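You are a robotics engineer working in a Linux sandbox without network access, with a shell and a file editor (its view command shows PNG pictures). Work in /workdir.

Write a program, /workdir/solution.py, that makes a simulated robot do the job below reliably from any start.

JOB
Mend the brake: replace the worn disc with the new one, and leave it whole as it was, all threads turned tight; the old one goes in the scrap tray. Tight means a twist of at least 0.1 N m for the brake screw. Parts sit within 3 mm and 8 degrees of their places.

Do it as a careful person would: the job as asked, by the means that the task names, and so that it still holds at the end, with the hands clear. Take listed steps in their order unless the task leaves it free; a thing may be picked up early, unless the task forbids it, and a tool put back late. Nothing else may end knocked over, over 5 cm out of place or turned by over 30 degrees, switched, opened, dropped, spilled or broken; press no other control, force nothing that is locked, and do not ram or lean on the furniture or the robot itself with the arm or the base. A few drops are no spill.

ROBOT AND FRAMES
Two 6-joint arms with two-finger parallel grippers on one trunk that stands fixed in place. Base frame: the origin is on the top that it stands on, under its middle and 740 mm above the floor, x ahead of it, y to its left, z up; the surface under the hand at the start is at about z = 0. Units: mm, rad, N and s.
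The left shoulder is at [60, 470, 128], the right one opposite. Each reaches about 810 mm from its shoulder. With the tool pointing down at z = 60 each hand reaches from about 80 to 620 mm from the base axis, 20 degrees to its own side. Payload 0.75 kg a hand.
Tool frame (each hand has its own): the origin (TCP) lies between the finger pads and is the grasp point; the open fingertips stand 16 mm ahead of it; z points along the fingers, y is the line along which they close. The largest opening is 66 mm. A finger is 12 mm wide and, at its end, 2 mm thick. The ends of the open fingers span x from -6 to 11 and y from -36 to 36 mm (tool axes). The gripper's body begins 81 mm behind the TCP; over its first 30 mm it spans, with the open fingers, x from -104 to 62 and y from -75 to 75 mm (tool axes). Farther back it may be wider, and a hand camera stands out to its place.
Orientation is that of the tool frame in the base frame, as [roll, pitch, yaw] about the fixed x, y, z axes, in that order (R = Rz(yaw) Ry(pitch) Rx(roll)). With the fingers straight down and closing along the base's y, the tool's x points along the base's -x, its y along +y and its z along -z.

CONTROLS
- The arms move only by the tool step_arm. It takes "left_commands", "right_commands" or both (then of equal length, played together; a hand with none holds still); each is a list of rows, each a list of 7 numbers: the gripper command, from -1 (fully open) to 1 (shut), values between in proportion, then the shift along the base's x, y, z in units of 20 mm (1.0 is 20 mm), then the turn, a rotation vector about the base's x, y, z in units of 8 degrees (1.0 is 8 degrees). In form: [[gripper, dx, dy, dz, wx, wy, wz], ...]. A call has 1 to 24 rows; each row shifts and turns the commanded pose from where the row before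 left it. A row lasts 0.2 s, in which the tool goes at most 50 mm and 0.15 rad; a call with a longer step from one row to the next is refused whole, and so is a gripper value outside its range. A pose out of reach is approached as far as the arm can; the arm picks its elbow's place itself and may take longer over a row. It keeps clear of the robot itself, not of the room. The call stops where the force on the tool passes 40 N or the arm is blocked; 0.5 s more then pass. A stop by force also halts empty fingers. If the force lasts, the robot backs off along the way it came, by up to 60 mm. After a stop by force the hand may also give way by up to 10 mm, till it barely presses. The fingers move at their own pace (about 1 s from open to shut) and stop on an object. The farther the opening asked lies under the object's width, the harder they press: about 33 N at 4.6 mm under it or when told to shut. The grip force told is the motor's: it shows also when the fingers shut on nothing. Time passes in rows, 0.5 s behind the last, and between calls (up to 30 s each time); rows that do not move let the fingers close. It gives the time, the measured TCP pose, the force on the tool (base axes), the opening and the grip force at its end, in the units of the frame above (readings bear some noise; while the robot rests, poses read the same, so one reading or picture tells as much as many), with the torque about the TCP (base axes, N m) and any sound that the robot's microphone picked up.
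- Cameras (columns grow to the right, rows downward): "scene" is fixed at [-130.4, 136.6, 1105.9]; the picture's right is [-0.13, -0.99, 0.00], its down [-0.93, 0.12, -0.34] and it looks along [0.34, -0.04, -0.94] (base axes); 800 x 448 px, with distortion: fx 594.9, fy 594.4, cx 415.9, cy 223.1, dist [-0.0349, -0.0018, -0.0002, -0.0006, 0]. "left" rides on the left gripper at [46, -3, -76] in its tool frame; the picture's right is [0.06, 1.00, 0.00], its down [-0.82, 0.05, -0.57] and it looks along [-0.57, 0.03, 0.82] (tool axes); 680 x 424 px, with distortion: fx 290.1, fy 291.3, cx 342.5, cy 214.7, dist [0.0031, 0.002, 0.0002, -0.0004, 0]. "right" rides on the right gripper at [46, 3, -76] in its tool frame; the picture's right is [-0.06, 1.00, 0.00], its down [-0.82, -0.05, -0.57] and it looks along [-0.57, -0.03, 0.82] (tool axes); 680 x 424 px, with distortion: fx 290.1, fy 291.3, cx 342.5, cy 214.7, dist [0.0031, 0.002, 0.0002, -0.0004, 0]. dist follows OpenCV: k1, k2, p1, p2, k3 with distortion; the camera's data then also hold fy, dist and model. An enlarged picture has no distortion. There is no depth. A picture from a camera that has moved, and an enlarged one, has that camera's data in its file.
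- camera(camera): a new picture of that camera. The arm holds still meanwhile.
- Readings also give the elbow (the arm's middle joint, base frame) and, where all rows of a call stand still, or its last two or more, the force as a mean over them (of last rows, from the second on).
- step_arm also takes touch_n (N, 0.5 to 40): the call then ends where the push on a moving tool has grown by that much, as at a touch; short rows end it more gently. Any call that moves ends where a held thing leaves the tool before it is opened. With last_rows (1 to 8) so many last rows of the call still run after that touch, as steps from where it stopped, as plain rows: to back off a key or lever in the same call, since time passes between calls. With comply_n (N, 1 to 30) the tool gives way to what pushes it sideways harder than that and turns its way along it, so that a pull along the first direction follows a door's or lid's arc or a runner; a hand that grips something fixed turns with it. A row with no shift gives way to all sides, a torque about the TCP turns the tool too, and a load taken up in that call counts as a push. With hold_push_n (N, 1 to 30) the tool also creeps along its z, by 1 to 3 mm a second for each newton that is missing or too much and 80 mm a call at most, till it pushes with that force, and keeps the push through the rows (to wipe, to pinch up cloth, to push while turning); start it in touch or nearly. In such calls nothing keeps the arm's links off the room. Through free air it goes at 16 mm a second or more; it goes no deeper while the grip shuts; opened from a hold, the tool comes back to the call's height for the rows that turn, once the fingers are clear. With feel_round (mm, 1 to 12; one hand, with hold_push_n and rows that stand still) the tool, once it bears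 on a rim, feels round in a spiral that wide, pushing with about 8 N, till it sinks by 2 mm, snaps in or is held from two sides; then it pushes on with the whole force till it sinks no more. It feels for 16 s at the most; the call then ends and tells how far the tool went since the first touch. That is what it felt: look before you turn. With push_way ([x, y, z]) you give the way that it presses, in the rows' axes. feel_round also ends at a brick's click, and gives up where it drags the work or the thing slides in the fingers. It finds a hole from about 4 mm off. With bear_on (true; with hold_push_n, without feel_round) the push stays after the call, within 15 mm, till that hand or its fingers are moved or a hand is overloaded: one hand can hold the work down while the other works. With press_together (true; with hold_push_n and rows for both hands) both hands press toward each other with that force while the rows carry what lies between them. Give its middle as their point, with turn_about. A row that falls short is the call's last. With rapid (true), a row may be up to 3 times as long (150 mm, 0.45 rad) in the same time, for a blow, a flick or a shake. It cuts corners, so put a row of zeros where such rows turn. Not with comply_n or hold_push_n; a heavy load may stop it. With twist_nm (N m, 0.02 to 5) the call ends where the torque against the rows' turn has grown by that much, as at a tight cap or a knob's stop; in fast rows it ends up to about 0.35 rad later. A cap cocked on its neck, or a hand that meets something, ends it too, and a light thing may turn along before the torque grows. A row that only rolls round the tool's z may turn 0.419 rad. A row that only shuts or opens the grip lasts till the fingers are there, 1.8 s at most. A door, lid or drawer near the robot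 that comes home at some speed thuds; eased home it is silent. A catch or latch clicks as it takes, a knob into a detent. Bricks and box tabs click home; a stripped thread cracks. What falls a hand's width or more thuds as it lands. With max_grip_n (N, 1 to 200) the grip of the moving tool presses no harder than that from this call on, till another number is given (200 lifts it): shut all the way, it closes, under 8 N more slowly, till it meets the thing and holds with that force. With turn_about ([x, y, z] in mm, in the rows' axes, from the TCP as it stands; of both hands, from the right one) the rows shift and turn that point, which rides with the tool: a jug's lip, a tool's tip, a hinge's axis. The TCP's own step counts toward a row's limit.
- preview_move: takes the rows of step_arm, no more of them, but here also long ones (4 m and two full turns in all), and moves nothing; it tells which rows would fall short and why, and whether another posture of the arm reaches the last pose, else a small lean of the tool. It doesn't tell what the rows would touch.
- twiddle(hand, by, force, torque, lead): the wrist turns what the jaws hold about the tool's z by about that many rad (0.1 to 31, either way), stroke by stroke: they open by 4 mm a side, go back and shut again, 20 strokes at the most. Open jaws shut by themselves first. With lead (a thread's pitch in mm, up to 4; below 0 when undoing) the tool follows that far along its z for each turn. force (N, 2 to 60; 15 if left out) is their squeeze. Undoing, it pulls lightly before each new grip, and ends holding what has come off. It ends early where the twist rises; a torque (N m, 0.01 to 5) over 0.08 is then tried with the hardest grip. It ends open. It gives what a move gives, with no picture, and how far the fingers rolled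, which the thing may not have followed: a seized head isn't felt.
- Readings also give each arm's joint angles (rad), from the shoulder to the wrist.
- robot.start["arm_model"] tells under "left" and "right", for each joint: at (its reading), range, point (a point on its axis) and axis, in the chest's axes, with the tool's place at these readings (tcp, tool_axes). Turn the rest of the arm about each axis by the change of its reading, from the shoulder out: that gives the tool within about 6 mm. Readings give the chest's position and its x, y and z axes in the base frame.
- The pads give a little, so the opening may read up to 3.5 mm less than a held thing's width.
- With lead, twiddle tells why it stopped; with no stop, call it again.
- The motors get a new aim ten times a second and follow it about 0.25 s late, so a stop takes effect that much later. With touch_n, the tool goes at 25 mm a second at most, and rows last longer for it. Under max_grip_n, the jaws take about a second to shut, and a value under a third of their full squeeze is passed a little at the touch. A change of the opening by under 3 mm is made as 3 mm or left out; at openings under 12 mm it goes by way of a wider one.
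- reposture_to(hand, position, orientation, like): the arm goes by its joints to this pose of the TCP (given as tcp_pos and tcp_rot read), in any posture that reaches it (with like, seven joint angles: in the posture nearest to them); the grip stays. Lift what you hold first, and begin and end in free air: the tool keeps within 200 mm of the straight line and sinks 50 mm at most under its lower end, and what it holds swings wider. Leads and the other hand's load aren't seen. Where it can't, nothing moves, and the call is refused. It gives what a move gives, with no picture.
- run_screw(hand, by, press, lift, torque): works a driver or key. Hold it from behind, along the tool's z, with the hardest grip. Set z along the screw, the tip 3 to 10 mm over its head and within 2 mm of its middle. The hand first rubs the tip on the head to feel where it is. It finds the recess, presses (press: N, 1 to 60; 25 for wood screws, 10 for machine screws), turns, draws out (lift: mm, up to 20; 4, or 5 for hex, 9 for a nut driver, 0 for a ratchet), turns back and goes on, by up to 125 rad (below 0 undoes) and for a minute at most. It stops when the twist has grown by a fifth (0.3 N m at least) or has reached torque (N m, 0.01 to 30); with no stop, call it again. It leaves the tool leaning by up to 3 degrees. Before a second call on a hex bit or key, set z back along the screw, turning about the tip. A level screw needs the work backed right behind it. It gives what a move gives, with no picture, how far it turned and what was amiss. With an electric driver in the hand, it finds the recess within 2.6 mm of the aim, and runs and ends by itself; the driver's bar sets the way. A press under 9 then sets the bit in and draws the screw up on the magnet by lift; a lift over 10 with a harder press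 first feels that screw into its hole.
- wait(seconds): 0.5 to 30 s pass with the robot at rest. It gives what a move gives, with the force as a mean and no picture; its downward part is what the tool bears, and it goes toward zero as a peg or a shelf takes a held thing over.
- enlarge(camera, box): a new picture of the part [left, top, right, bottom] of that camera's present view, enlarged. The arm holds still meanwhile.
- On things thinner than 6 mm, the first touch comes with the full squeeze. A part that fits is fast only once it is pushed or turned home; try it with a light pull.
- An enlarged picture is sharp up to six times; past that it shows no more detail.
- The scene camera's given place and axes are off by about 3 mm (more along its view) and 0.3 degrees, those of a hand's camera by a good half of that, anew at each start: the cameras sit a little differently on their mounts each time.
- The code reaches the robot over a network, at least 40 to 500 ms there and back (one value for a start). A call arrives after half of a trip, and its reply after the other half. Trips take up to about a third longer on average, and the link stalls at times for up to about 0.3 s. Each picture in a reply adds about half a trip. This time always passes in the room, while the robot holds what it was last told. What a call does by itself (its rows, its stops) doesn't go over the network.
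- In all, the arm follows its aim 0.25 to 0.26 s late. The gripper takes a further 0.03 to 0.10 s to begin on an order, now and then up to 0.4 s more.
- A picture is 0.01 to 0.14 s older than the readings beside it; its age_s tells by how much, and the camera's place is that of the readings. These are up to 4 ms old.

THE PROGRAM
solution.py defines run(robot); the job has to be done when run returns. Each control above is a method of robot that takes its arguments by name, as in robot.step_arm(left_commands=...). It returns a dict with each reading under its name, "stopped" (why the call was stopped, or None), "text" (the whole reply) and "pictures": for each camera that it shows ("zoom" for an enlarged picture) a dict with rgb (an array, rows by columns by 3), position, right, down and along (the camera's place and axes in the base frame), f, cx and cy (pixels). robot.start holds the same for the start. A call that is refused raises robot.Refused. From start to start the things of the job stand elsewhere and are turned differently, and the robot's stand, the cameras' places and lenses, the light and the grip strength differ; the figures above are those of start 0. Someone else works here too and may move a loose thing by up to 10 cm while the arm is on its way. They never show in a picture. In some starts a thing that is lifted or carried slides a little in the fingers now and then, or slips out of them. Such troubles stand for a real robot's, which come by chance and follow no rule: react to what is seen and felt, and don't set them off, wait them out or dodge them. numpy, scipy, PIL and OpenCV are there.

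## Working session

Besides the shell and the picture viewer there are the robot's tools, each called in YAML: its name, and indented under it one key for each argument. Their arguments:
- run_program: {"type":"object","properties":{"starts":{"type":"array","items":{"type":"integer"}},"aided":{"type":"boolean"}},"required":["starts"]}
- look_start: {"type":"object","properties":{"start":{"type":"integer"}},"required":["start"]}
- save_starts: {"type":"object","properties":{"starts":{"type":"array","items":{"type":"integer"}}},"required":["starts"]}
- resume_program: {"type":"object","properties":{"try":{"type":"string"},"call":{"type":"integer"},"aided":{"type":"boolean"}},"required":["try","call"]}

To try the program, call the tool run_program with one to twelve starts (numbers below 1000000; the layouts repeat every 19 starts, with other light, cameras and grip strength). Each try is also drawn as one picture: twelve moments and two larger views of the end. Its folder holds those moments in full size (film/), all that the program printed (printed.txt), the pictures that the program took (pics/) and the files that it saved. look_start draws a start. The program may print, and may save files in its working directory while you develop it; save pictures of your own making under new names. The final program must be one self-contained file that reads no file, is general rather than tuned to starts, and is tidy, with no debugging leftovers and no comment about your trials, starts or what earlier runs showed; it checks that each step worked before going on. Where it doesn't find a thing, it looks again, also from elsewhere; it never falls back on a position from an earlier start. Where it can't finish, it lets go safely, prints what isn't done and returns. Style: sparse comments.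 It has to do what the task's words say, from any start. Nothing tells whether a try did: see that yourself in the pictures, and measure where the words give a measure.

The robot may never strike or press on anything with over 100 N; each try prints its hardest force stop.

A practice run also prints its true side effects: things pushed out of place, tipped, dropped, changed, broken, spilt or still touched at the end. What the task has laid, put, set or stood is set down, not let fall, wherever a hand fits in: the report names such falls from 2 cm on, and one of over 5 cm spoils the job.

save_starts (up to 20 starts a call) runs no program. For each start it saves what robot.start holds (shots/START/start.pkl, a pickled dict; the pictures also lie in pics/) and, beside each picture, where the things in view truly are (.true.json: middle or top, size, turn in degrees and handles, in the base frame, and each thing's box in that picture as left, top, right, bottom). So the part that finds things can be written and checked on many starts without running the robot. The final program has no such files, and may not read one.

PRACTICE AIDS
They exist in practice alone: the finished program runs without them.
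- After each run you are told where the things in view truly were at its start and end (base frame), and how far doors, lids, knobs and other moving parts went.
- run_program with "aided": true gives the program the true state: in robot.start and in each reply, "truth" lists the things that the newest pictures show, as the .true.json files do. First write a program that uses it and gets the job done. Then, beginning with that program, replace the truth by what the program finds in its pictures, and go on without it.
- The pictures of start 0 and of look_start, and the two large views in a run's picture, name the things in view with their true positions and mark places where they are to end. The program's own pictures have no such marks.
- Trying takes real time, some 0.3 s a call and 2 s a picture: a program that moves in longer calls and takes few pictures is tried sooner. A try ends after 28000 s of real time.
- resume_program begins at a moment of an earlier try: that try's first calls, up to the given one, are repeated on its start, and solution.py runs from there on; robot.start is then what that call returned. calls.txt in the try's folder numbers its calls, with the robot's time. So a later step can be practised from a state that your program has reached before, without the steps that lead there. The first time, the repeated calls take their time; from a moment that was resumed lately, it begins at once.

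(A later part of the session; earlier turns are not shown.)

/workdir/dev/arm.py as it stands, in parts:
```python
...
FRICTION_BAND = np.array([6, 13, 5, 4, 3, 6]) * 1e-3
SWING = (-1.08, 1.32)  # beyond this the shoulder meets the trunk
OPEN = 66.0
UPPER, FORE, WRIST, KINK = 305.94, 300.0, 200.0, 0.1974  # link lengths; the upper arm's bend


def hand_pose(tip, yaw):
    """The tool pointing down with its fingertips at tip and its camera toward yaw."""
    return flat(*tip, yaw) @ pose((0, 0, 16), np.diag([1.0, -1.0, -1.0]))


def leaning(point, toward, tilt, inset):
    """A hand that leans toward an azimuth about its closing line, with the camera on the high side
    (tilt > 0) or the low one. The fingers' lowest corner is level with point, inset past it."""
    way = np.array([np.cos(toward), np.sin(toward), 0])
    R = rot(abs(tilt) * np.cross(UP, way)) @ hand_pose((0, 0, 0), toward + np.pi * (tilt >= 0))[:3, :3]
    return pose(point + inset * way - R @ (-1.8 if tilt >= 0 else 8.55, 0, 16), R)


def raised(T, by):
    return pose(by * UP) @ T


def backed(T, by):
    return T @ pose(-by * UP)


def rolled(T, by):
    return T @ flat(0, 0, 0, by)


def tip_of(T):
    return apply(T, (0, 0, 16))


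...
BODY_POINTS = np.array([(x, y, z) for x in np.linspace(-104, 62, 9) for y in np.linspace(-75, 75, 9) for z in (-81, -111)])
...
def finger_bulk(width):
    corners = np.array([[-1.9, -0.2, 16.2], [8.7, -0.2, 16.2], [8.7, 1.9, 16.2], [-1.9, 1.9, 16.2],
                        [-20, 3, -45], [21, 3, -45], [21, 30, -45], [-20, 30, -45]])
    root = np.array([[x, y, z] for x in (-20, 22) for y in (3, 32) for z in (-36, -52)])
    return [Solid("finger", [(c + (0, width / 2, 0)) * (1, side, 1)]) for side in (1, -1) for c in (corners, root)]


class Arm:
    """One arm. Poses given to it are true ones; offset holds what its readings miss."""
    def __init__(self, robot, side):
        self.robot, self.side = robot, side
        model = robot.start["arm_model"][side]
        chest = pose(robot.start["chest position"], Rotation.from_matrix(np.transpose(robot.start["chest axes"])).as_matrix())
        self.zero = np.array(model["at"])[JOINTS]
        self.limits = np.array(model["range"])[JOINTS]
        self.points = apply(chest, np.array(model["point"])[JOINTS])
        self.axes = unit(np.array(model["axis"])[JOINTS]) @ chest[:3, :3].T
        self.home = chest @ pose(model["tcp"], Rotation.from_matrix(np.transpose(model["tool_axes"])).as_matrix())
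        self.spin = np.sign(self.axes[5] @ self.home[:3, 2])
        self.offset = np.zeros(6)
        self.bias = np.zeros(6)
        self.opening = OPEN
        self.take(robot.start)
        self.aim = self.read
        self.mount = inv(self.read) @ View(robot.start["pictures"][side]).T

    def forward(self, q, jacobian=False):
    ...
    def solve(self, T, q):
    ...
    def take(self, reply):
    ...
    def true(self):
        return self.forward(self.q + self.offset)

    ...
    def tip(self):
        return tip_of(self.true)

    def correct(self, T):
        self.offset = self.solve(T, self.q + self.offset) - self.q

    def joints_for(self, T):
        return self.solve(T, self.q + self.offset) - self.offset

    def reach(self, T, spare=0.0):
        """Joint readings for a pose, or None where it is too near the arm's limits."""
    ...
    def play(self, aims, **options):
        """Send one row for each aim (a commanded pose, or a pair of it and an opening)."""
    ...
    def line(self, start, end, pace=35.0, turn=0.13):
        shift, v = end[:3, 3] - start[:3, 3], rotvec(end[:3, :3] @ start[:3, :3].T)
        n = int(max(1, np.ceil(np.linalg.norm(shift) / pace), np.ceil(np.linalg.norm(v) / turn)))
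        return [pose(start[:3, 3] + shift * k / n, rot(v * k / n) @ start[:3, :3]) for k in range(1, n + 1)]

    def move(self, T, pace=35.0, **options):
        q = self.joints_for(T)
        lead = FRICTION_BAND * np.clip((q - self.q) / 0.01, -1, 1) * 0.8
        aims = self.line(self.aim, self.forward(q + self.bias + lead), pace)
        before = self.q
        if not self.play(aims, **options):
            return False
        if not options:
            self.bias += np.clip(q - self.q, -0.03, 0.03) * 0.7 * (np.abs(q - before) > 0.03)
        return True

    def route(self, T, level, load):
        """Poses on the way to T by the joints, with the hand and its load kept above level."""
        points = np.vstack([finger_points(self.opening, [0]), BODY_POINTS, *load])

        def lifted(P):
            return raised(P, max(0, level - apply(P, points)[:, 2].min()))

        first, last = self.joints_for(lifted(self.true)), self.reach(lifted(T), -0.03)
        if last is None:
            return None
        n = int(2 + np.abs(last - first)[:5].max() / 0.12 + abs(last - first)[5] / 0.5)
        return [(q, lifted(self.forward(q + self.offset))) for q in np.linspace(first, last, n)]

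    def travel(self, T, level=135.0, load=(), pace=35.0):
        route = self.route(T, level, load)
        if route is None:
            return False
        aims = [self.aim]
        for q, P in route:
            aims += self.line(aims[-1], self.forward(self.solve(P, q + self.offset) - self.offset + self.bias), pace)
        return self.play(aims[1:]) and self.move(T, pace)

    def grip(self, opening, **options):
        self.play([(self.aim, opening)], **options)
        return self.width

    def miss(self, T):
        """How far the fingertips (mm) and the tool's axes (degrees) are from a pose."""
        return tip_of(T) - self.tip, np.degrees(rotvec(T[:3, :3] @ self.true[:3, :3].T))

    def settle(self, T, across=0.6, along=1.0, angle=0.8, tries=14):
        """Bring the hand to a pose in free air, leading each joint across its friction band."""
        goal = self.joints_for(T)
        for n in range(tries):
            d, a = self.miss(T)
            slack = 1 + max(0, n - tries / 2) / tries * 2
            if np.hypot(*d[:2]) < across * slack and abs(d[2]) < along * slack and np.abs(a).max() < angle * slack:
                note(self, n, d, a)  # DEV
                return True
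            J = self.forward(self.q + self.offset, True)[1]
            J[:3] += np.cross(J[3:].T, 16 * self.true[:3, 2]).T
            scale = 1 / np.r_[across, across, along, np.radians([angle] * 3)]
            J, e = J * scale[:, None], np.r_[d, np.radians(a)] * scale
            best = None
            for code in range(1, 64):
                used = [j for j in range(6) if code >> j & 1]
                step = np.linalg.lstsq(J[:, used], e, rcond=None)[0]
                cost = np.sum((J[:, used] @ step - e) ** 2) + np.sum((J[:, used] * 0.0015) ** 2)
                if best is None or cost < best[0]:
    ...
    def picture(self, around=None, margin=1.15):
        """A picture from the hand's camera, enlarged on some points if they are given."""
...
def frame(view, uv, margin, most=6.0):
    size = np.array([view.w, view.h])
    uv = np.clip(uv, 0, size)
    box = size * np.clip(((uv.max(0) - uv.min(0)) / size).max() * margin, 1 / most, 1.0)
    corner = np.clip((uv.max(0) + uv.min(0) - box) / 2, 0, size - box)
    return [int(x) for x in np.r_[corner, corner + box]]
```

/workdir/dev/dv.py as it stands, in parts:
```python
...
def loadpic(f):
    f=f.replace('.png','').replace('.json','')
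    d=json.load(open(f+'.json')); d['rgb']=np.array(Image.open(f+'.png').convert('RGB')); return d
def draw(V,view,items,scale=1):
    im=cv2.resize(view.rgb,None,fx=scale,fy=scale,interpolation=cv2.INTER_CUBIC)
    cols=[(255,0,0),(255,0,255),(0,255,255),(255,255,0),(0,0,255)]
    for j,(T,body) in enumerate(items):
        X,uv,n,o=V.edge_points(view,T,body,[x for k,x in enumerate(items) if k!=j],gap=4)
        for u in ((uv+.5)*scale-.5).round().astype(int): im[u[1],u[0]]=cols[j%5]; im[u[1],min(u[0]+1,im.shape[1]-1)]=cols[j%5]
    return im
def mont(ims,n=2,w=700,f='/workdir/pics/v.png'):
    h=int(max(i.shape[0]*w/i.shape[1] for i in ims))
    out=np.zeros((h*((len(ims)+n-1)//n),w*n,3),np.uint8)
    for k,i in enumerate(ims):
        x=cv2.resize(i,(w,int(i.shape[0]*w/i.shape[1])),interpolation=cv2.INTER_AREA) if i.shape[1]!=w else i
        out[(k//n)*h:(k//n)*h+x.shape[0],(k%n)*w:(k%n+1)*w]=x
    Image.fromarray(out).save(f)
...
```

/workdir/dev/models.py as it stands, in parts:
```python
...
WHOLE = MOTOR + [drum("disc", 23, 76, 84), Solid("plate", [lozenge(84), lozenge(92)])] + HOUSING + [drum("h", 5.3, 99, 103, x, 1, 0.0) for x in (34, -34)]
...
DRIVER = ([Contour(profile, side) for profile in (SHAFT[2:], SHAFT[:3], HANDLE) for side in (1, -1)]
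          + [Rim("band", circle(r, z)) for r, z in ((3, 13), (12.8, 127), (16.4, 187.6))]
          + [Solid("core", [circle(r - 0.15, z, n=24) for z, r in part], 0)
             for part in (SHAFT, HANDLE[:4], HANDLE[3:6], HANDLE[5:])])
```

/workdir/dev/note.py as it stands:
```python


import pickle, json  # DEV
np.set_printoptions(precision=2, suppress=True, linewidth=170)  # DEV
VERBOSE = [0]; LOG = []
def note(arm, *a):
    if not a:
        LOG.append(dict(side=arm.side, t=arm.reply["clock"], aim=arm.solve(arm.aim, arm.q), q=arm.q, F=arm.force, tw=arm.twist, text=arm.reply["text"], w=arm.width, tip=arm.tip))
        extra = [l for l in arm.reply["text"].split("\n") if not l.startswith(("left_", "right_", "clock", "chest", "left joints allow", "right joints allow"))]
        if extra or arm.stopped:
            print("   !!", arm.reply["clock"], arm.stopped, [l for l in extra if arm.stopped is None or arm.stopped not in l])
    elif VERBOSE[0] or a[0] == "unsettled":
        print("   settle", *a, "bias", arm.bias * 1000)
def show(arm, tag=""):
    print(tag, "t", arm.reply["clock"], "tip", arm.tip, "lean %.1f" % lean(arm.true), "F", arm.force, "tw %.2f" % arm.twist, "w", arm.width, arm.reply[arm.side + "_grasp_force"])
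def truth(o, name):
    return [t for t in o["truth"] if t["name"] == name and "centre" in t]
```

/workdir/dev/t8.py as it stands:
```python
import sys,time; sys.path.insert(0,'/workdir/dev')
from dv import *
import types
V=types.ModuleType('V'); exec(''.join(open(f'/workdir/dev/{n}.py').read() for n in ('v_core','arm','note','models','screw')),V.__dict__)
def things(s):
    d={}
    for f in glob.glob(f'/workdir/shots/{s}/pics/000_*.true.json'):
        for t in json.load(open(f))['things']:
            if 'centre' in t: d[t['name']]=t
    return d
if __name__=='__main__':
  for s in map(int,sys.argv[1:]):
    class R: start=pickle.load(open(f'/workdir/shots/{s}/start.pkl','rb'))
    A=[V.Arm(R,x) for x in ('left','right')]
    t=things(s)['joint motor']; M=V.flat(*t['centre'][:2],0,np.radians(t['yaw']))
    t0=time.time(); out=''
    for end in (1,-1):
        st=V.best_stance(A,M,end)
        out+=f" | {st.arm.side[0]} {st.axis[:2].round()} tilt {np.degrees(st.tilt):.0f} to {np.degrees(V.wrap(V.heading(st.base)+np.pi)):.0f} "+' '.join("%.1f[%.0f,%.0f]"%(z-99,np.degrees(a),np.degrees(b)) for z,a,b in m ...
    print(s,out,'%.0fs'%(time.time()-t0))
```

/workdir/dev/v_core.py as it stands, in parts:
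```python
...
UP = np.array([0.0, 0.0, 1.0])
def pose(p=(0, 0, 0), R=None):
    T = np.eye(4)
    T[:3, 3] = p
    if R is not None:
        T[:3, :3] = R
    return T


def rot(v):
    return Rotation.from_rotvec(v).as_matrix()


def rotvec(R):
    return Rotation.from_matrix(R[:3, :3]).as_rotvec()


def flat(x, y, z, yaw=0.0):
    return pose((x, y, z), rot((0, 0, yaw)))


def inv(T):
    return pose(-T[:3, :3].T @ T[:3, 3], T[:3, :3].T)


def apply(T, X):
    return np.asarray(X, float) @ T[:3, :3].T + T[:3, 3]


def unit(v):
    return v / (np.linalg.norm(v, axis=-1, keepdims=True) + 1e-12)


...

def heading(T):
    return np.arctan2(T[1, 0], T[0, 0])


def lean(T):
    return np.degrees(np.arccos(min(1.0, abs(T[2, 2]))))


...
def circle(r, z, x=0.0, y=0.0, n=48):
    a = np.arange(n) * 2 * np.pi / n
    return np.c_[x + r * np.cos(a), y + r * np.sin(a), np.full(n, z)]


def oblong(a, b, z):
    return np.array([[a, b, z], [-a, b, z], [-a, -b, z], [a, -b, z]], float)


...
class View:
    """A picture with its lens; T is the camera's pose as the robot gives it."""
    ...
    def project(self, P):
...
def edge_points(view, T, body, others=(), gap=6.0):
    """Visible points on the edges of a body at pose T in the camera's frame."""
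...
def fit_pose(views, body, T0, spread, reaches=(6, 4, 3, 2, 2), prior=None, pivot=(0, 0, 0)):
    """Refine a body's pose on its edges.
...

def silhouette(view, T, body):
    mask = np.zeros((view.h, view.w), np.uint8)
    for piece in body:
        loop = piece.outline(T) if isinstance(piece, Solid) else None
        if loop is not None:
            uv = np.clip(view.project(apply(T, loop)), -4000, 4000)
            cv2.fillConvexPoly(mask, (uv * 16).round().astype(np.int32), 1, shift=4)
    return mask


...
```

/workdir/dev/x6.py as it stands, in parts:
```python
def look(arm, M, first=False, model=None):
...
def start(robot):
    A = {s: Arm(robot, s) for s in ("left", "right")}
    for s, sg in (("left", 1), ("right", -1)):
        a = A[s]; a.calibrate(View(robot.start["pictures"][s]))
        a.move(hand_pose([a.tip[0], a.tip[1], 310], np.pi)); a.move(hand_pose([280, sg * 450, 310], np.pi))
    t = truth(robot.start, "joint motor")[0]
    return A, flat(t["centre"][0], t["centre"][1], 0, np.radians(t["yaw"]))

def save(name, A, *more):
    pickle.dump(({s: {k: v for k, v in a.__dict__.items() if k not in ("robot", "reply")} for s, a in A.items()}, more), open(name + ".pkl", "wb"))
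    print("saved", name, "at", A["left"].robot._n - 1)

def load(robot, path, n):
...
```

View /workdir/pics/v.png

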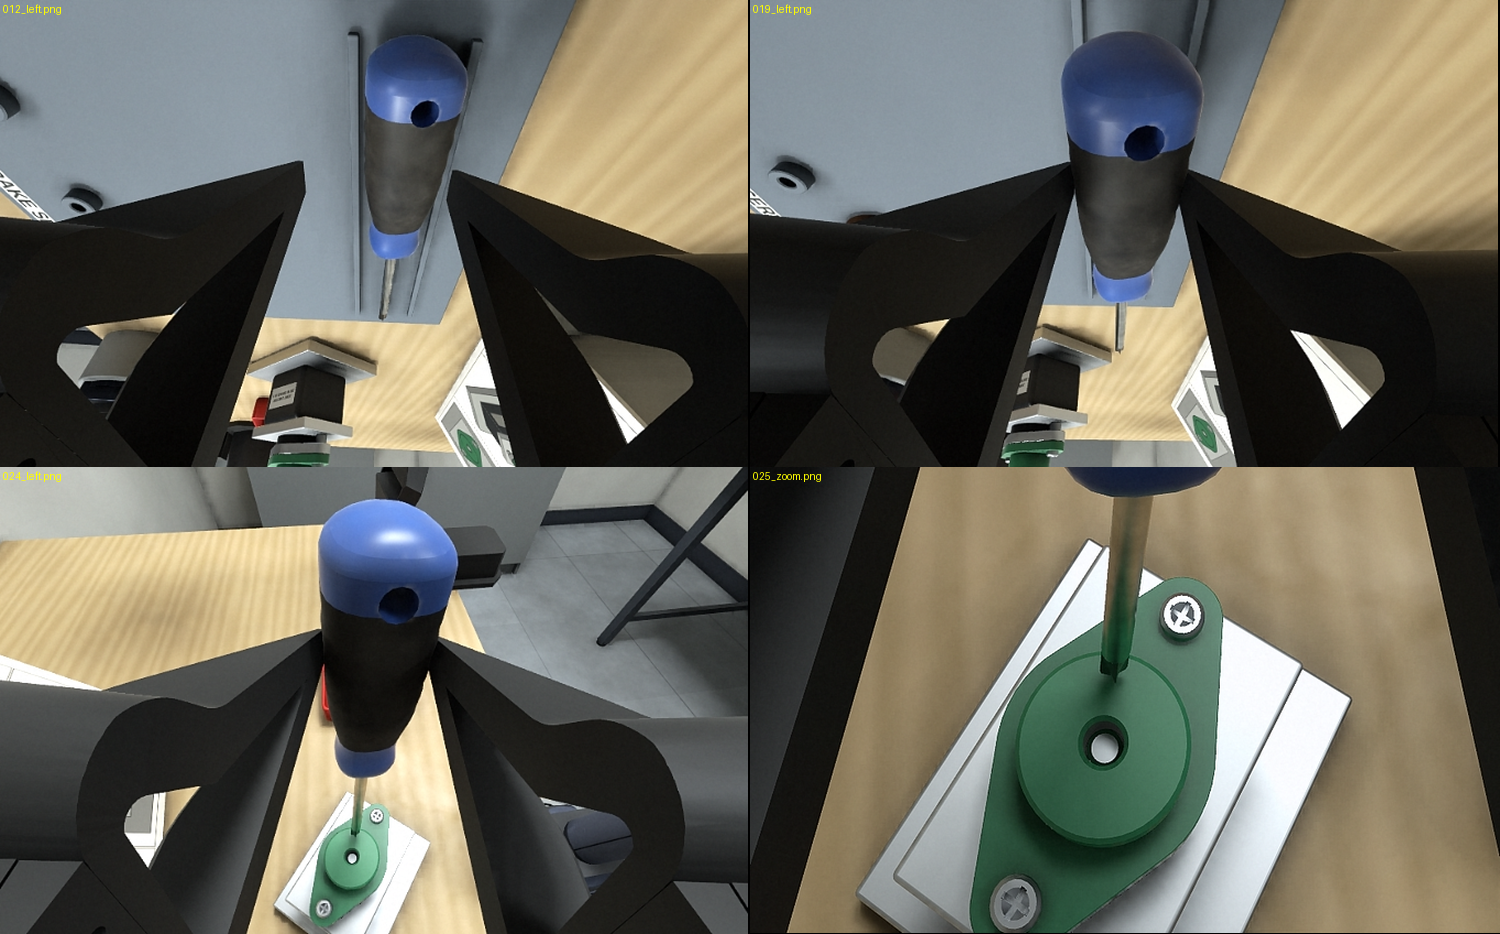

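```bash
cd /workdir && cat > dev/t15.py <<'E'
from t8 import *
state,(M,G,home)=pickle.load(open('/workdir/runs/030_start9/over.pkl','rb')); mount=state['left']['mount']
ims=[]
for n in ('019_left','024_left'):
    v=V.View(loadpic('/workdir/runs/030_start9/pics/'+n))
    v.blind=cv2.dilate(V.silhouette(v,V.inv(mount),V.finger_bulk(32.5)),np.ones((7,7)))
    for st in range(2):
      T=G
      if st: T=V.inv(V.flat(0,0,0,0)@V.pose((-10,0,158)-V.rot((0,-.349,0))@np.c_[V.UP,(0,1,0),(-1,0,0)]@(8.55,0,16)+(0,0,5),V.rot((0,-.349,0))@np.c_[V.UP,(0,1,0),(-1,0,0)]))
      for k in range(2): T,s,c=V.fit_pose([(v,mount,[])],V.DRIVER,T,(4,4,4,4,4,.01),(16,12,8,6,4,3,2,2),pivot=(0,0,158))
      print(n,s,c,T[:3,3],V.apply(T,(0,0,158)),T[:3,2])
    ims.append(draw(V,v,[(V.inv(mount)@T,V.DRIVER)],2)[:,480:880])
mont(ims,2,400)
E
python3 dev/t15.py
```

```text
019_left 0.7105263157894737 108 [-153.29    3.25   69.1 ] [-3.68  0.4  18.38] [ 0.95 -0.02 -0.32]
019_left 0.7039473684210527 107 [-153.25    3.25   69.08] [-3.65  0.4  18.32] [ 0.95 -0.02 -0.32]
024_left 0.7012195121951219 115 [-156.48   -6.5    57.65] [-3.82 -0.34 17.4 ] [ 0.97  0.04 -0.25]
024_left 0.725609756097561 119 [-156.38   -6.48   57.59] [-3.74 -0.36 17.23] [ 0.97  0.04 -0.26]
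```

View /workdir/pics/v.png

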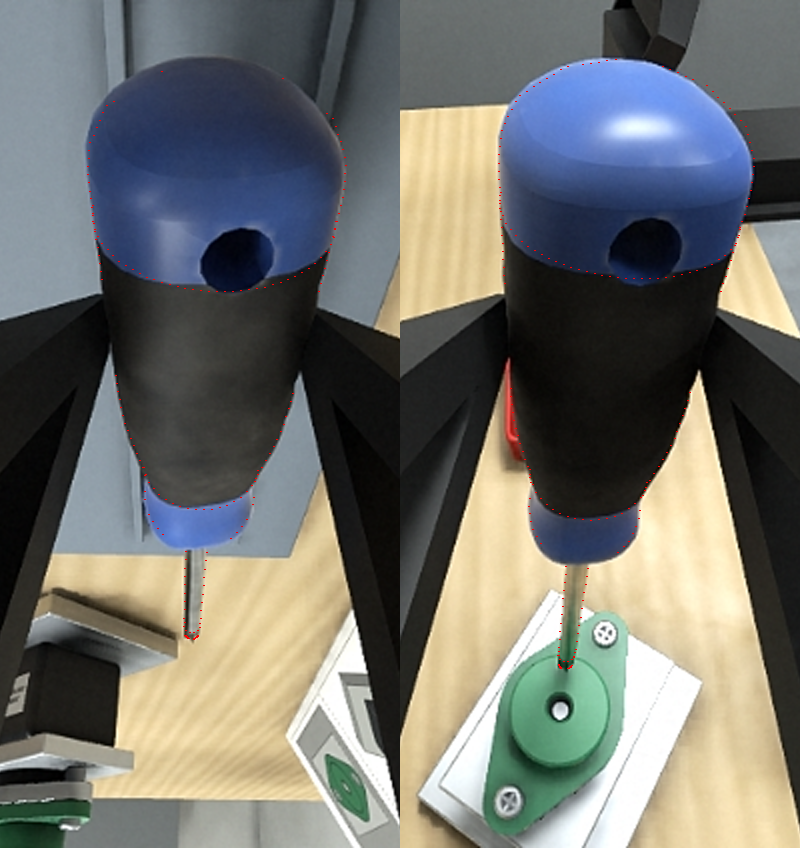

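```bash
cd /workdir && cat > dev/x12.py <<'E'
def run(robot):
    A = {s: Arm(robot, s) for s in ("left", "right")}
    rng = np.random.default_rng(int(robot.start["left_tcp_pos"][0] * 10)); data = []
    for s, sg in (("left", 1), ("right", -1)):
        a = A[s]; T = hand_pose([280, sg * 450, 310], np.pi)
        a.take(robot.reposture_to(hand=s, position=T[:3, 3].tolist(), orientation=Rotation.from_matrix(T[:3, :3]).as_euler("xyz").tolist(), like=[0, -0.3, 0, 1.7, 0, 1.7, 0])); a.aim = T
        print(a.reply["text"][-200:], (a.solve(T, a.q) - a.q) * 1000)
    for s, sg in (("left", 1), ("right", -1)):
        a = A[s]; n = 0; last = a.solve(a.aim, a.q)
        while n < 16:
            q = np.array([rng.uniform(0.5, 1.1), rng.uniform(-0.4, 0.5), rng.uniform(0.6, 2.4), rng.uniform(-1.6, 1.6), rng.uniform(0.5, 1.8), rng.uniform(-2, 2)])
            path = [a.forward(x) for x in np.linspace(last, q, 12)]
            P = np.vstack([apply(T, np.vstack([BODY_POINTS, [0, 0, 16]])) for T in path])
            if P[:, 2].min() < 140 or P[P[:, 1] * sg < 290, 0].max(initial=0) > 390 or np.hypot(*P[:, :2].T).min() < 120 or np.abs(q - last).min() < 0.1 or a.reach(path[-1]) is None: continue
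            aims = [a.aim]
            for T in path: aims += a.line(aims[-1], T)
            if not a.play(aims[1:]): print("short"); return
            q1 = a.q; a.play([a.aim] * 2)
            data.append((s, last, q, q1, a.q)); last = q; n += 1
        a.travel(hand_pose([280, sg * 450, 310], np.pi), 140)
    pickle.dump(data, open("sag.pkl", "wb"))
E
cat dev/v_core.py dev/arm.py dev/note.py dev/models.py dev/screw.py dev/x6.py dev/x12.py > solution.py
```

```text
(no output)
```

run_program:
  starts: [1,9]

```text
start 1: the program ran to its end; ended at 233 s after 80 calls; force stops 0; side effects: none; picture: runs/031_start1/film.png
truly, at the start (base frame, mm): joint motor middle [253.0, -59.0, 52.0], turned -100.0 degrees; new disc middle [9.0, 98.0, 10.0], turned -153.0 degrees; pressure plate middle [253.0, -59.0, 88.0], turned -100.0 degrees; green magnet housing middle [253.0, -59.0, 102.0], turned -100.0 degrees; brake screw middle [259.0, -26.0, 96.0], turned -100.0 degrees; brake screw middle [248.0, -93.0, 96.0], turned -100.0 degrees; scrap tray top [133.0, -247.0, 4.0], turned -110.0 degrees; brake leaflet middle [470.0, 19.0, 133.0], turned -83.0 degrees; cross screwdriver middle [205.0, 253.0, 24.0], turned -78.0 degrees; scrap tray middle [133.0, -247.0, 15.0], turned -110.0 degrees; repair board middle [127.0, 236.0, 9.0], turned -78.0 degrees
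truly, at the end (base frame, mm): joint motor middle [253.0, -59.0, 52.0], turned -100.0 degrees; new disc middle [9.0, 98.0, 10.0], turned -153.0 degrees; pressure plate middle [253.0, -59.0, 88.0], turned -100.0 degrees; green magnet housing middle [253.0, -59.0, 102.0], turned -100.0 degrees; scrap tray top [133.0, -247.0, 4.0], turned -110.0 degrees; cross screwdriver middle [205.0, 253.0, 24.0], turned -78.0 degrees; scrap tray middle [133.0, -247.0, 15.0], turned -110.0 degrees; repair board middle [127.0, 236.0, 9.0], turned -78.0 degrees; red hose plug middle [147.0, 692.0, 16.0], turned 0.0 degrees; green hose plug middle [106.0, 692.0, 16.0], turned 0.0 degrees
nt angles: [0.853, -0.066, 0.0, 1.306, -0.002, 1.922, 0.85]
right_elbow: [85.9, -440.2, 431.0]
chest position: [-0.0, 0.1, 128.1]
chest axes: [[1.0, 0.0001, 0.0], [-0.0001, 1.0, 0.0], [0.0, 0.0, 1.0]] [ -7.65 -10.88  -1.71   2.58   0.3   -3.21]

right_joint angles: [0.094, -0.389, 0.0, 1.639, 0.0, 1.908, 0.091]
right_elbow: [1.0, -475.7, 427.8]
chest position: [-0.0, 0.1, 128.1]
chest axes: [[1.0, 0.0, 0.0], [0.0, 1.0, 0.0], [0.0, 0.0, 1.0]] [ -2.52 -12.72  -0.31   0.14  -3.05  -0.87]

start 9: the program ran to its end; ended at 216 s after 75 calls; force stops 0; side effects: none; picture: runs/031_start9/film.png
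truly, at the start (base frame, mm): joint motor middle [171.0, -14.0, 52.0], turned -129.0 degrees; new disc middle [82.0, 196.0, 13.0], turned 149.0 degrees; pressure plate middle [171.0, -14.0, 88.0], turned -129.0 degrees; green magnet housing middle [171.0, -14.0, 102.0], turned -129.0 degrees; brake screw middle [192.0, 13.0, 96.0], turned -129.0 degrees; brake screw middle [149.0, -40.0, 96.0], turned -129.0 degrees; worn disc middle [171.0, -14.0, 80.0], turned -129.0 degrees; scrap tray top [132.0, -247.0, 4.0], turned -94.0 degrees; brake leaflet middle [446.0, -2.0, 133.0], turned -82.0 degrees; scrap tray middle [132.0, -247.0, 15.0], turned -94.0 degrees; cross screwdriver middle [224.0, 246.0, 24.0], turned -85.0 degrees; repair board middle [145.0, 239.0, 9.0], turned -85.0 degrees
truly, at the end (base frame, mm): joint motor middle [171.0, -14.0, 52.0], turned -129.0 degrees; new disc middle [82.0, 196.0, 13.0], turned 149.0 degrees; pressure plate middle [171.0, -14.0, 88.0], turned -129.0 degrees; green magnet housing middle [171.0, -14.0, 102.0], turned -129.0 degrees; brake screw middle [192.0, 13.0, 96.0], turned -129.0 degrees; brake screw middle [149.0, -40.0, 96.0], turned -129.0 degrees; worn disc middle [171.0, -14.0, 80.0], turned -129.0 degrees; scrap tray top [132.0, -247.0, 4.0], turned -94.0 degrees; cross screwdriver middle [224.0, 246.0, 24.0], turned -85.0 degrees; scrap tray middle [132.0, -247.0, 15.0], turned -94.0 degrees; repair board middle [145.0, 239.0, 9.0], turned -85.0 degrees
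oint angles: [0.66, -0.065, 0.0, 1.494, 0.0, 1.733, 0.656]
right_elbow: [92.0, -446.1, 431.1]
chest position: [-0.1, -0.1, 128.1]
chest axes: [[1.0, 0.0001, 0.0], [-0.0001, 1.0, 0.0], [0.0, 0.0, 1.0]] [ -2.51 -15.45   0.49   0.1   -1.11  -3.06]
right_joint angles: [0.096, -0.389, 0.0, 1.641, 0.0, 1.904, 0.093]
right_elbow: [2.1, -476.0, 428.1]
chest position: [-0.1, -0.1, 128.1]
chest axes: [[1.0, 0.0, 0.0], [0.0, 1.0, 0.0], [0.0, 0.0, 1.0]] [ -5.51 -12.63  -3.51   0.3    2.05  -1.82]
```

```bash
cd /workdir && python3 - <<'E'
import pickle,numpy as np
np.set_printoptions(precision=1,suppress=True,linewidth=170)
for s in (1,9):
    D=pickle.load(open(f'runs/031_start{s}/sag.pkl','rb'))
    for side in ('left','right'):
        d=[x for x in D if x[0]==side]; last,q,q1,q2=[np.array([x[k] for x in d]) for k in (1,2,3,4)]
        sg=np.sign(q-last); e=(q-q2)*1000
        band=(e*sg).mean(0); print(s,side,'band',band,'mean',(e-band*sg).mean(0),'sd',(e-band*sg).std(0),'late',np.abs(q2-q1).max(0)*1000)
        if side=='left':
            for k in range(8): print('    ',q[k]*10,(e-band*sg)[k])
E
```

```text
1 left band [4.2 2.6 6.5 5.8 1.6 5.5] mean [  0.2  -7.8 -13.1   2.2   0.5  -1. ] sd [3.3 6.  4.9 5.8 4.5 6.6] late [ 1.9  5.1 10.6 10.2  6.3  7.5]
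     [ 7.9 -2.9 18.4 13.9 17.7 19.5] [-0.9 -4.2 -7.5  9.1  4.2 -4.2]
     [10.6 -0.  10.4 -6.7 16.5  4.2] [ 1.8 -9.1 -6.6 -4.8 -5.1  2.3]
     [ 9.6 -3.4 23.  11.8 15.3 19.1] [ -0.2  -9.4 -10.6   5.2   4.3   0.2]
     [ 10.7  -1.4  13.  -15.2  17.7  10.9] [ -0.6  -3.9 -16.6  -4.9  -6.7  -3.7]
     [  9.6  -2.8   6.6 -10.1  14.   -3.9] [ -2.8   8.4 -22.3  -0.    4.2  -5.8]
     [  8.5  -0.6   8.6  -0.3  17.3 -11.8] [  3.5  -8.6 -10.   -2.7  -2.2   5.2]
     [  6.9  -3.5  16.7  13.8  15.4 -18.3] [  3.6 -12.  -12.9   1.2  -2.5   4.8]
     [ 8.8  0.8 11.2 15.9 13.5  4.3] [ 3.7 -8.6 -9.7  1.9 -3.9  1.2]
1 right band [4.9 3.  3.8 2.5 2.7 4.1] mean [  1.6  -6.8 -12.    0.1  -2.    3.5] sd [2.8 4.5 4.8 6.5 3.6 3.6] late [ 3.9  4.8  8.7 11.   6.2  9.2]
9 left band [5.5 4.4 3.4 4.2 2.5 5. ] mean [ 2.4 -9.1 -5.5 -0.2 -4.9  0.3] sd [4.5 3.5 4.7 8.  4.9 4.8] late [3.8 2.  4.  8.8 4.2 2.5]
     [ 6.7 -1.6  7.5  7.  11.6 15.6] [-2.2 -8.  -7.5  0.7 -5.8 -3.4]
     [ 8.3  0.3 13.5 14.7 17.5 -3.3] [-0.9 -8.7 -7.2  5.8 -2.8 -1.3]
     [10.8 -0.8  6.9 -6.4 15.5 13.2] [ 1.9 -8.7 -7.8 -4.5 -0.8 -0.7]
     [ 7.2 -2.9 12.9 -0.5 10.  10.5] [  5.2  -8.7 -13.5  -4.7   3.    1.6]
     [11.  -0.9  6.9 -2.8 13.3  4.4] [  1.   -4.6 -15.3   1.   -4.4   1.6]
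     [ 8.3  0.8 10.9 14.3  8.5 18.2] [  1.1 -12.3   0.2  13.1  -1.2 -10. ]
     [ 9.4 -3.4 15.1  0.4 15.4  7.5] [  1.6 -12.3  -4.8   1.7  -1.2   3.2]
     [  6.8   0.8  17.4   6.   17.2 -12.6] [  2.5 -11.   -4.    4.3  -1.7  -2.4]
9 right band [4.7 4.3 3.8 5.6 2.7 4.5] mean [ 4.3 -9.6 -4.1  2.4 -8.4 -1.8] sd [6.  3.7 6.2 8.5 4.2 5.9] late [2.7 3.3 5.  5.8 7.6 7.5]
```

```bash
cd /workdir && python3 - <<'E'
s=open('dev/arm.py').read()
s=s.replace("self.bias = np.zeros(6)","self.bias = DROOP.copy()")
s=s.replace("SWING = (","DROOP = np.array([0, -10, -6, 0, -2, 0]) * 1e-3\nSWING = (",1)
s=s.replace('''    def route(self''','''    def begin(self):
        """Go to the waiting place by a move that also fixes the commanded pose."""
        self.aim = self.rest
        angles = Rotation.from_matrix(self.rest[:3, :3]).as_euler("xyz")
        self.take(self.robot.reposture_to(hand=self.side, position=self.rest[:3, 3].tolist(), orientation=angles.tolist(),
                                          like=np.insert(self.reach(self.rest), 2, 0).tolist()))

    def route(self''',1)
s=s.replace("        self.aim = self.read\n        self.mount","        self.aim = self.read\n        self.rest = hand_pose((280, 0.96 * self.points[0, 1], 310), np.pi)\n        self.mount")
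s=s.replace('''        before = self.q
        if not self.play(aims, **options):
            return False
        if not options:
            self.bias += np.clip(q - self.q, -0.03, 0.03) * 0.7 * (np.abs(q - before) > 0.03)''','''        before = self.q
        if not self.play(aims + aims[-1:] * (len(aims) > 1), **options):
            return False
        if not options:
            self.bias += np.clip(q - self.q, -0.015, 0.015) * 0.4 * (np.abs(q - before) > 0.03)''')
s=s.replace("return self.play(aims[1:]) and self.move(T, pace)","return self.play(aims[1:] + aims[-1:]) and self.move(T, pace)")
open('dev/arm.py','w').write(s)
s=open('dev/x6.py').read()
s=s.replace("        a.move(hand_pose([a.tip[0], a.tip[1], 310], np.pi)); a.move(hand_pose([280, sg * 450, 310], np.pi))\n","        a.begin()\n")
open('dev/x6.py','w').write(s)
E
cat > dev/x11.py <<'E'
def driver_grip(at, back, side=0.0):
    """The hand in the driver's frame."""
    R = rot((0, -back, 0)) @ np.c_[UP, (0, 1, 0), (-1, 0, 0)]
    return flat(0, 0, 0, side) @ pose((-10, 0, at) - R @ (8.55, 0, 16) + (0, 0, 5), R)

def held(a, G, tag=""):
    v = a.picture(); T = G
    for k in range(2): T, s, c = fit_pose([(v, a.mount, [])], DRIVER, T, (4, 4, 4, 4, 4, .01), (16, 12, 8, 6, 4, 3, 2, 2), pivot=(0, 0, 158))
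    print("held", tag, "%.2f" % s, c, "tip", T[:3, 3], "grip", apply(T, (0, 0, 158)), "w", a.width); return T

def run(robot):
    A, M = start(robot); a = A["left"]
    a.travel(backed(leaning(apply(M, (0, 0, 112)), 0.3, 0.2, 0), 60)); look(a, M, True)
    t = truth(robot.start, "cross screwdriver")[0]
    D = flat(*t["centre"], np.radians(t["yaw"])) @ pose((102, 0, 0), np.c_[UP, (0, 1, 0), (-1, 0, 0)])
    H = driver_grip(158, np.radians(20)); print(inv(H)[:3, 3], apply(inv(H), (0, 0, 158)))
    a.travel(backed(D @ H, 70)); 
    def see(D, reaches):
        v = a.picture(); C = a.true @ a.mount
        T, s, c = fit_pose([(v, C, [])], DRIVER, D, (15, 15, 15, 5, 5, .01), reaches, pivot=(0, 0, 140))
        print("driver %.2f" % s, c, T[:3, 3], apply(T, (0, 0, 158))); return T
    D = see(D, (40, 30, 24, 16, 10, 6, 4, 3, 2))
    a.grip(44); a.move(backed(D @ H, 30)); D = see(D, (10, 6, 4, 3, 2))
    a.move(backed(D @ H, 3), 15); a.settle(D @ H, 1.0, 1.0, 1.5); G = held(a, inv(H), "open")
    a.grip(0); show(a, "gripped"); G = held(a, G, "shut")
    a.move(raised(a.true, 40), 15); show(a, "lifted")
    G = held(a, G, "lifted"); home = D
    load = [apply(G, [(0, 0, 0), (0, 0, 204)])]
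    ph = np.radians(70)
    P = flat(*apply(M, (34, 0, 140)), ph) @ inv(G)
    print(a.travel(P, 140, load)); show(a, "over"); print(a.bias * 1000)
    G = held(a, G, "over"); look(a, M)
    save("over", A, M, G, home)
E
cat dev/v_core.py dev/arm.py dev/note.py dev/models.py dev/screw.py dev/x6.py dev/x11.py > solution.py
```

```text
(no output)
```

run_program:
  starts: [9]
  aided: true

```text
start 9: the program ran to its end; ended at 38 s after 25 calls; force stops 0; side effects: br driver is still touched; picture: runs/032_start9/film.png
truly, at the start (base frame, mm): joint motor middle [171.0, -14.0, 52.0], turned -129.0 degrees; new disc middle [82.0, 196.0, 13.0], turned 149.0 degrees; pressure plate middle [171.0, -14.0, 88.0], turned -129.0 degrees; green magnet housing middle [171.0, -14.0, 102.0], turned -129.0 degrees; brake screw middle [192.0, 13.0, 96.0], turned -129.0 degrees; brake screw middle [149.0, -40.0, 96.0], turned -129.0 degrees; worn disc middle [171.0, -14.0, 80.0], turned -129.0 degrees; scrap tray top [132.0, -247.0, 4.0], turned -94.0 degrees; brake leaflet middle [446.0, -2.0, 133.0], turned -82.0 degrees; scrap tray middle [132.0, -247.0, 15.0], turned -94.0 degrees; cross screwdriver middle [224.0, 246.0, 24.0], turned -85.0 degrees; repair board middle [145.0, 239.0, 9.0], turned -85.0 degrees
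truly, at the end (base frame, mm): joint motor middle [171.0, -14.0, 52.0], turned -129.0 degrees; new disc middle [82.0, 196.0, 13.0], turned 149.0 degrees; pressure plate middle [171.0, -14.0, 88.0], turned -129.0 degrees; green magnet housing middle [171.0, -14.0, 102.0], turned -129.0 degrees; brake screw middle [192.0, 13.0, 96.0], turned -129.0 degrees; brake screw middle [149.0, -40.0, 96.0], turned -129.0 degrees; worn disc middle [171.0, -14.0, 80.0], turned -129.0 degrees; scrap tray top [132.0, -247.0, 4.0], turned -94.0 degrees; cross screwdriver middle [152.0, -36.0, 236.0], turned 58.0 degrees; brake leaflet middle [446.0, -2.0, 133.0], turned -82.0 degrees; scrap tray middle [132.0, -247.0, 15.0], turned -94.0 degrees; repair board middle [145.0, 239.0, 9.0], turned -85.0 degrees
first 0.82 214 [ 0.32 -0.67  1.11  1.02 -2.45 -0.27]
look 0.73 359 change [-0.05 -0.62  0.53] [ 0.07 -0.06  0.01] [ 0.38 -0.47  0.67  0.94 -2.18 -0.14]
[-148.04    0.     62.35] [0.43 0.   8.31]
driver 0.77 107 [236.   151.22  15.9 ] [220.25 307.76  30.43]
driver 0.74 118 [236.27 147.96  15.81] [220.72 304.74  27.73]
held open 0.81 147 tip [-149.34    1.42   62.33] grip [-0.01  0.83 10.74] w 44.0
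gripped t 25.7 tip [220.52 302.52  19.46] lean 15.2 F [-1.77 -0.24  1.51] tw -0.01 w 32.5 20.2
held shut 0.72 117 tip [-149.62    1.98   62.38] grip [-0.12  0.39 11.28] w 32.5
lifted t 27.8 tip [218.77 305.08  59.54] lean 15.1 F [-0.3 -0.5 -4.9] tw 0.07 w 32.5 20.5
held lifted 0.64 104 tip [-150.12    1.9    62.96] grip [-0.44  0.31 12.38] w 32.5
True
over t 37.5 tip [150.36 -41.89 291.71] lean 70.7 F [-2.5  6.  -2.9] tw 0.14 w 32.5 20.5
[-1.16 -7.94 -7.93  3.09 -1.54  2.44]
held over 0.63 105 tip [-149.99    1.89   61.58] grip [-0.22  0.34 11.29] w 32.5
look 0.26 144 change [ 1.78 -1.96  2.55] [0.72 0.74 0.02] [ 0.2   0.05 -0.76 -0.5  -1.46  2.33]
saved over at 25
```

```bash
cd /workdir && python3 - <<'E'
s=open('dev/v_core.py').read()
s=s.replace('''def silhouette(''','''def edge_maps(view, shrink, border):
    """For eight directions, how clearly an edge runs across each place."""
    tone = cv2.resize(view.tone, None, fx=1 / shrink, fy=1 / shrink, interpolation=cv2.INTER_AREA)
    blind = cv2.resize(view.blind, tone.shape[1::-1], interpolation=cv2.INTER_NEAREST) > 0
    gx, gy = cv2.Sobel(tone, cv2.CV_32F, 1, 0) / 8, cv2.Sobel(tone, cv2.CV_32F, 0, 1) / 8
    xx, xy, yy = (gx * gx).sum(2), (gx * gy).sum(2), (gy * gy).sum(2)
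    maps = []
    for a in np.arange(8) * np.pi / 8:
        power = xx * np.cos(a) ** 2 + xy * np.sin(2 * a) + yy * np.sin(a) ** 2
        clear = (power / (xx + yy + 1e-3)) ** 3 * power / (power + 40)
        clear[blind] = 0.15
        maps.append(np.pad(cv2.GaussianBlur(clear.astype(np.float32), (0, 0), 0.7), border, constant_values=0.15))
    return maps


def search_pose(view, C, body, T0, others, reach, turns, pivot, keep=3):
    """The likeliest poses of a body within reach (mm) of T0, turned about its z by one of turns."""
    centre = apply(inv(C) @ T0, pivot)
    scale = view.f[0] / centre[2]
    shrink = max(1.0, scale / 1.1)
    n = int(min(80, reach * scale / shrink + 2))
    maps, found = edge_maps(view, shrink, n + 1), []
    rest = [(inv(C) @ To, b) for To, b in others]
    for turn in turns:
        for depth in np.arange(-(reach // 14), reach // 14 + 1) * 9:
            T = pose(unit(centre) * depth) @ inv(C) @ rolled(T0, turn)
            _, uv, normal, owner = edge_points(view, T, body, rest, 2.5 * shrink)
            weights = np.array([piece.weight for piece in body])[owner]
            bins = (np.arctan2(normal[:, 1], normal[:, 0]) * 8 / np.pi).round().astype(int) % 8
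            score = np.zeros((2 * n + 1, 2 * n + 1), np.float32)
            for (u, v), k, w in zip(((uv + 0.5) / shrink).astype(int) + 1, bins, weights):
                score += w * maps[k][v:v + 2 * n + 1, u:u + 2 * n + 1]
            for _ in range(2):
                _, best, _, at = cv2.minMaxLoc(score)
                shift = np.r_[(np.array(at) - n) * shrink / view.f * T[2] @ np.r_[pivot, 1], 0] if False else None
                shift = np.r_[(np.array(at) - n) * shrink / view.f * apply(T, pivot)[2], 0]
                found.append((best / (weights.sum() + 10), C @ pose(shift) @ T))
                cv2.circle(score, at, 4, 0, -1)
    return [T for _, T in sorted(found, key=lambda f: -f[0])[:keep]]


def locate(view, C, body, T0, spread, others=(), reach=0, turns=(0,), pivot=(0, 0, 0)):
    """Search for a body near T0 and fit it: its pose, and the share of its edges that match."""
    px = view.f[0] / apply(inv(C) @ T0, pivot)[2]
    steps = [r for r in (24, 16, 11, 8, 6) if r < 2.5 * px] + [4, 3, 2, 2]
    starts = [T0] + (search_pose(view, C, body, T0, others, reach, turns, pivot) if reach else [])
    fits = [fit_pose([(view, C, others)], body, T, spread, steps, pivot=pivot) for T in starts]
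    T, share, count = max(fits, key=lambda fit: fit[1] * fit[2] ** 0.3)
    return T, share * min(1.0, count / 30)


def silhouette(''',1)
s=s.replace("                shift = np.r_[(np.array(at) - n) * shrink / view.f * T[2] @ np.r_[pivot, 1], 0] if False else None\n","")
a=open('dev/arm.py').read()
blk='''def raised(T, by):
    return pose(by * UP) @ T


def backed(T, by):
    return T @ pose(-by * UP)


def rolled(T, by):
    return T @ flat(0, 0, 0, by)


'''
a=a.replace(blk,''); s=s.replace("def heading(T):",blk+"def heading(T):")
open('dev/arm.py','w').write(a); open('dev/v_core.py','w').write(s)
E
cat > dev/t16.py <<'E'
from t8 import *
state,(M,G,home)=pickle.load(open('/workdir/runs/032_start9/over.pkl','rb')); mount=state['left']['mount']
fs=sorted(glob.glob('/workdir/runs/032_start9/pics/*.png'))[-2:]; ims=[]; rng=np.random.default_rng(0)
for n in fs:
    v=V.View(loadpic(n))
    v.blind=cv2.dilate(V.silhouette(v,V.inv(mount),V.finger_bulk(32.5)),np.ones((7,7)))
    for k in range(4):
        T0=M@V.pose(rng.normal(0,7,3)*(k>0),V.rot(rng.normal(0,.03,3)*(k>0)))
        t0=time.time(); T,s=V.locate(v,v.T,V.WHOLE,T0,(10,10,10,4,4,5),[(v.T@V.inv(mount)@G,V.DRIVER)],25,np.radians([-6,0,6]),(0,0,90))
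        print(n[-12:],'%.2f'%s,V.apply(T,(34,0,103)),np.degrees(V.rotvec(V.inv(M)@T)),'%.1fs'%(time.time()-t0))
    ims.append(draw(V,v,[(V.inv(v.T)@T,V.WHOLE),(V.inv(mount)@G,V.DRIVER)]))
mont(ims,2,680)
E
python3 dev/t16.py
```

```text
029_left.png 0.91 [147.   -32.73 102.41] [-1.41  0.43 -1.19] 0.2s
029_left.png 0.93 [146.93 -32.74 102.1 ] [-1.4   0.15 -1.24] 0.2s
029_left.png 0.88 [147.49 -31.93 103.59] [-1.33 -1.11 -1.47] 0.1s
029_left.png 0.83 [146.8  -32.11 104.21] [-0.83  0.38 -1.85] 0.2s
030_zoom.png 0.82 [146.79 -32.14 103.21] [-1.46  0.01 -2.  ] 0.3s
030_zoom.png 0.83 [146.79 -32.14 103.21] [-1.46  0.01 -1.99] 0.3s
030_zoom.png 0.72 [146.5  -32.26 101.36] [-1.18 -0.19 -2.03] 0.3s
030_zoom.png 0.83 [146.79 -32.14 103.19] [-1.46  0.01 -2.  ] 0.3s
```

View /workdir/pics/v.png

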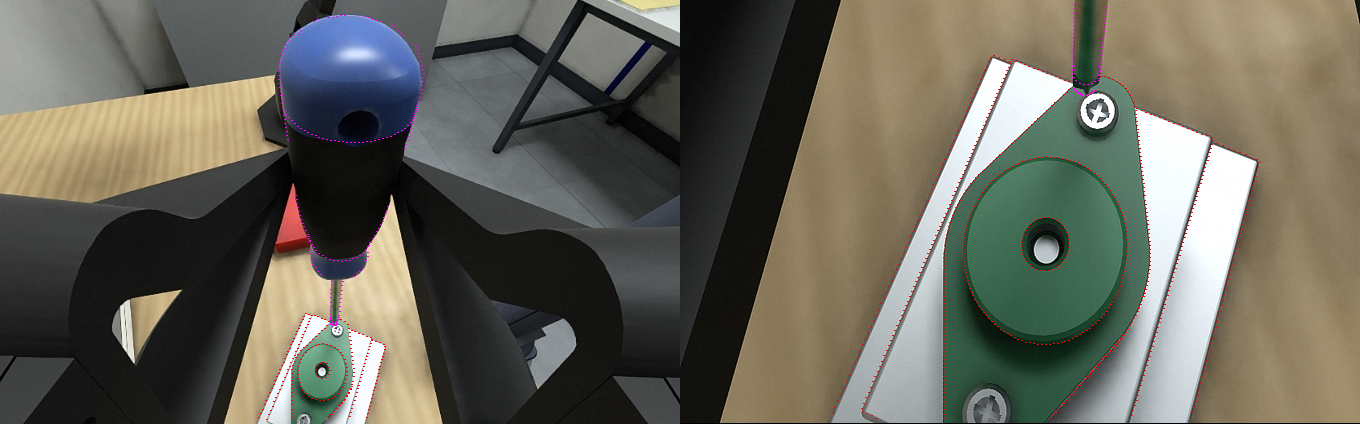

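```bash
cd /workdir && python3 - <<'E'
s=open('dev/arm.py').read()
s=s.replace("        self.opening = OPEN\n","        self.opening = OPEN\n        self.focus = FINGERTIPS\n",1)
s=s.replace("OPEN = 66.0\n","OPEN = 66.0\nFINGERTIPS = np.array([0, 0, 16.0])\n",1)
s=s.replace('''        """How far the fingertips (mm) and the tool's axes (degrees) are from a pose."""
        return tip_of(T) - self.tip, np.degrees(rotvec(T[:3, :3] @ self.true[:3, :3].T))''','''        """How far the working point (mm) and the tool's axes (degrees) are from a pose."""
        now = self.true
        return apply(T, self.focus) - apply(now, self.focus), np.degrees(rotvec(T[:3, :3] @ now[:3, :3].T))''')
s=s.replace("np.cross(J[3:].T, 16 * self.true[:3, 2]).T","np.cross(J[3:].T, self.true[:3, :3] @ self.focus).T")
s=s.replace("        goal = self.joints_for(T)\n","")
open('dev/arm.py','w').write(s)
E
cat > dev/x13.py <<'E'
def sight(a, M, G, reach=20):
    wide = a.picture(); v = a.picture(np.vstack([apply(M, oblong(55, 45, 76)), apply(a.true @ G, [(0, 0, 30)])]), 1.1)
    G2, s2, c = fit_pose([(wide, a.mount, []), (v, a.mount, [])], DRIVER, G, (2, 2, 2, 2, 2, .01), (10, 8, 6, 4, 3, 2, 2), pivot=(0, 0, 158))
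    T, s = locate(v, a.true @ a.mount, WHOLE, M, (8, 8, 8, 3, 3, 3), [(a.true @ G2, DRIVER)], reach, np.radians([-4, 0, 4]), (0, 0, 90))
    a.focus = G2[:3, 3]; new = M @ inv(T) @ a.true
    print("sight %.2f %.2f" % (s, s2), "tip moved", G2[:3, 3] - G[:3, 3], "hand", *a.miss(new)); a.correct(new)
    return G2

def run(robot):
    A, (M, G, home) = load(robot, "032_start9/over", 9); a = A["left"]; a.focus = G[:3, 3]
    f = open("log.txt", "w"); S = apply(M, (34, 0, 0))
    def at(z, ph): return flat(S[0], S[1], z, np.radians(ph)) @ inv(G)
    G = sight(a, M, G)
    a.move(at(122, 80), 15); G = sight(a, M, G, 8)
    a.move(at(109, 80), 8); G = sight(a, M, G, 0)
    VERBOSE[0] = 1; a.settle(at(106, 80), 0.6, 1.2, 2.0); G = sight(a, M, G, 0); a.settle(at(106, 80), 0.6, 1.2, 2.0)
    save("near", A, M, G, home)
    def report(tag):
        r = robot.enlarge(camera="left", box=frame(View(robot.start["pictures"]["left"]), View(robot.start["pictures"]["left"]).project(apply(inv(a.true @ a.mount), [S + 103 * UP])), 1))
        s = [t for t in truth(r, "brake screw") if np.linalg.norm(t["centre"][:2] - S[:2]) < 9] + [dict(yaw=None)]
        P = a.true @ G
        print(tag, a.reply["clock"], P[:3, 3] - S, "ph %.0f" % np.degrees(heading(P)), "lean %.1f" % lean(P), s[0]["yaw"], "w", a.width, a.force, "tz %.2f" % a.reply["left_torque"][2], a.stopped, file=f, flush=True)
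    for k in range(8):
        a.play([raised(a.aim, -1.5), raised(a.aim, -1.5)]); report("down")
        if a.force[2] > 6: break
    for k in range(9):
        turn = lambda d: pose(S) @ flat(0, 0, 0, np.radians(d)) @ pose(-S) @ a.aim
        a.play([turn(d) for d in (-2, -4, -6, -8, -8)]); report("turn")
E
cat dev/v_core.py dev/arm.py dev/note.py dev/models.py dev/screw.py dev/x6.py dev/x13.py > solution.py
```

```text
(no output)
```

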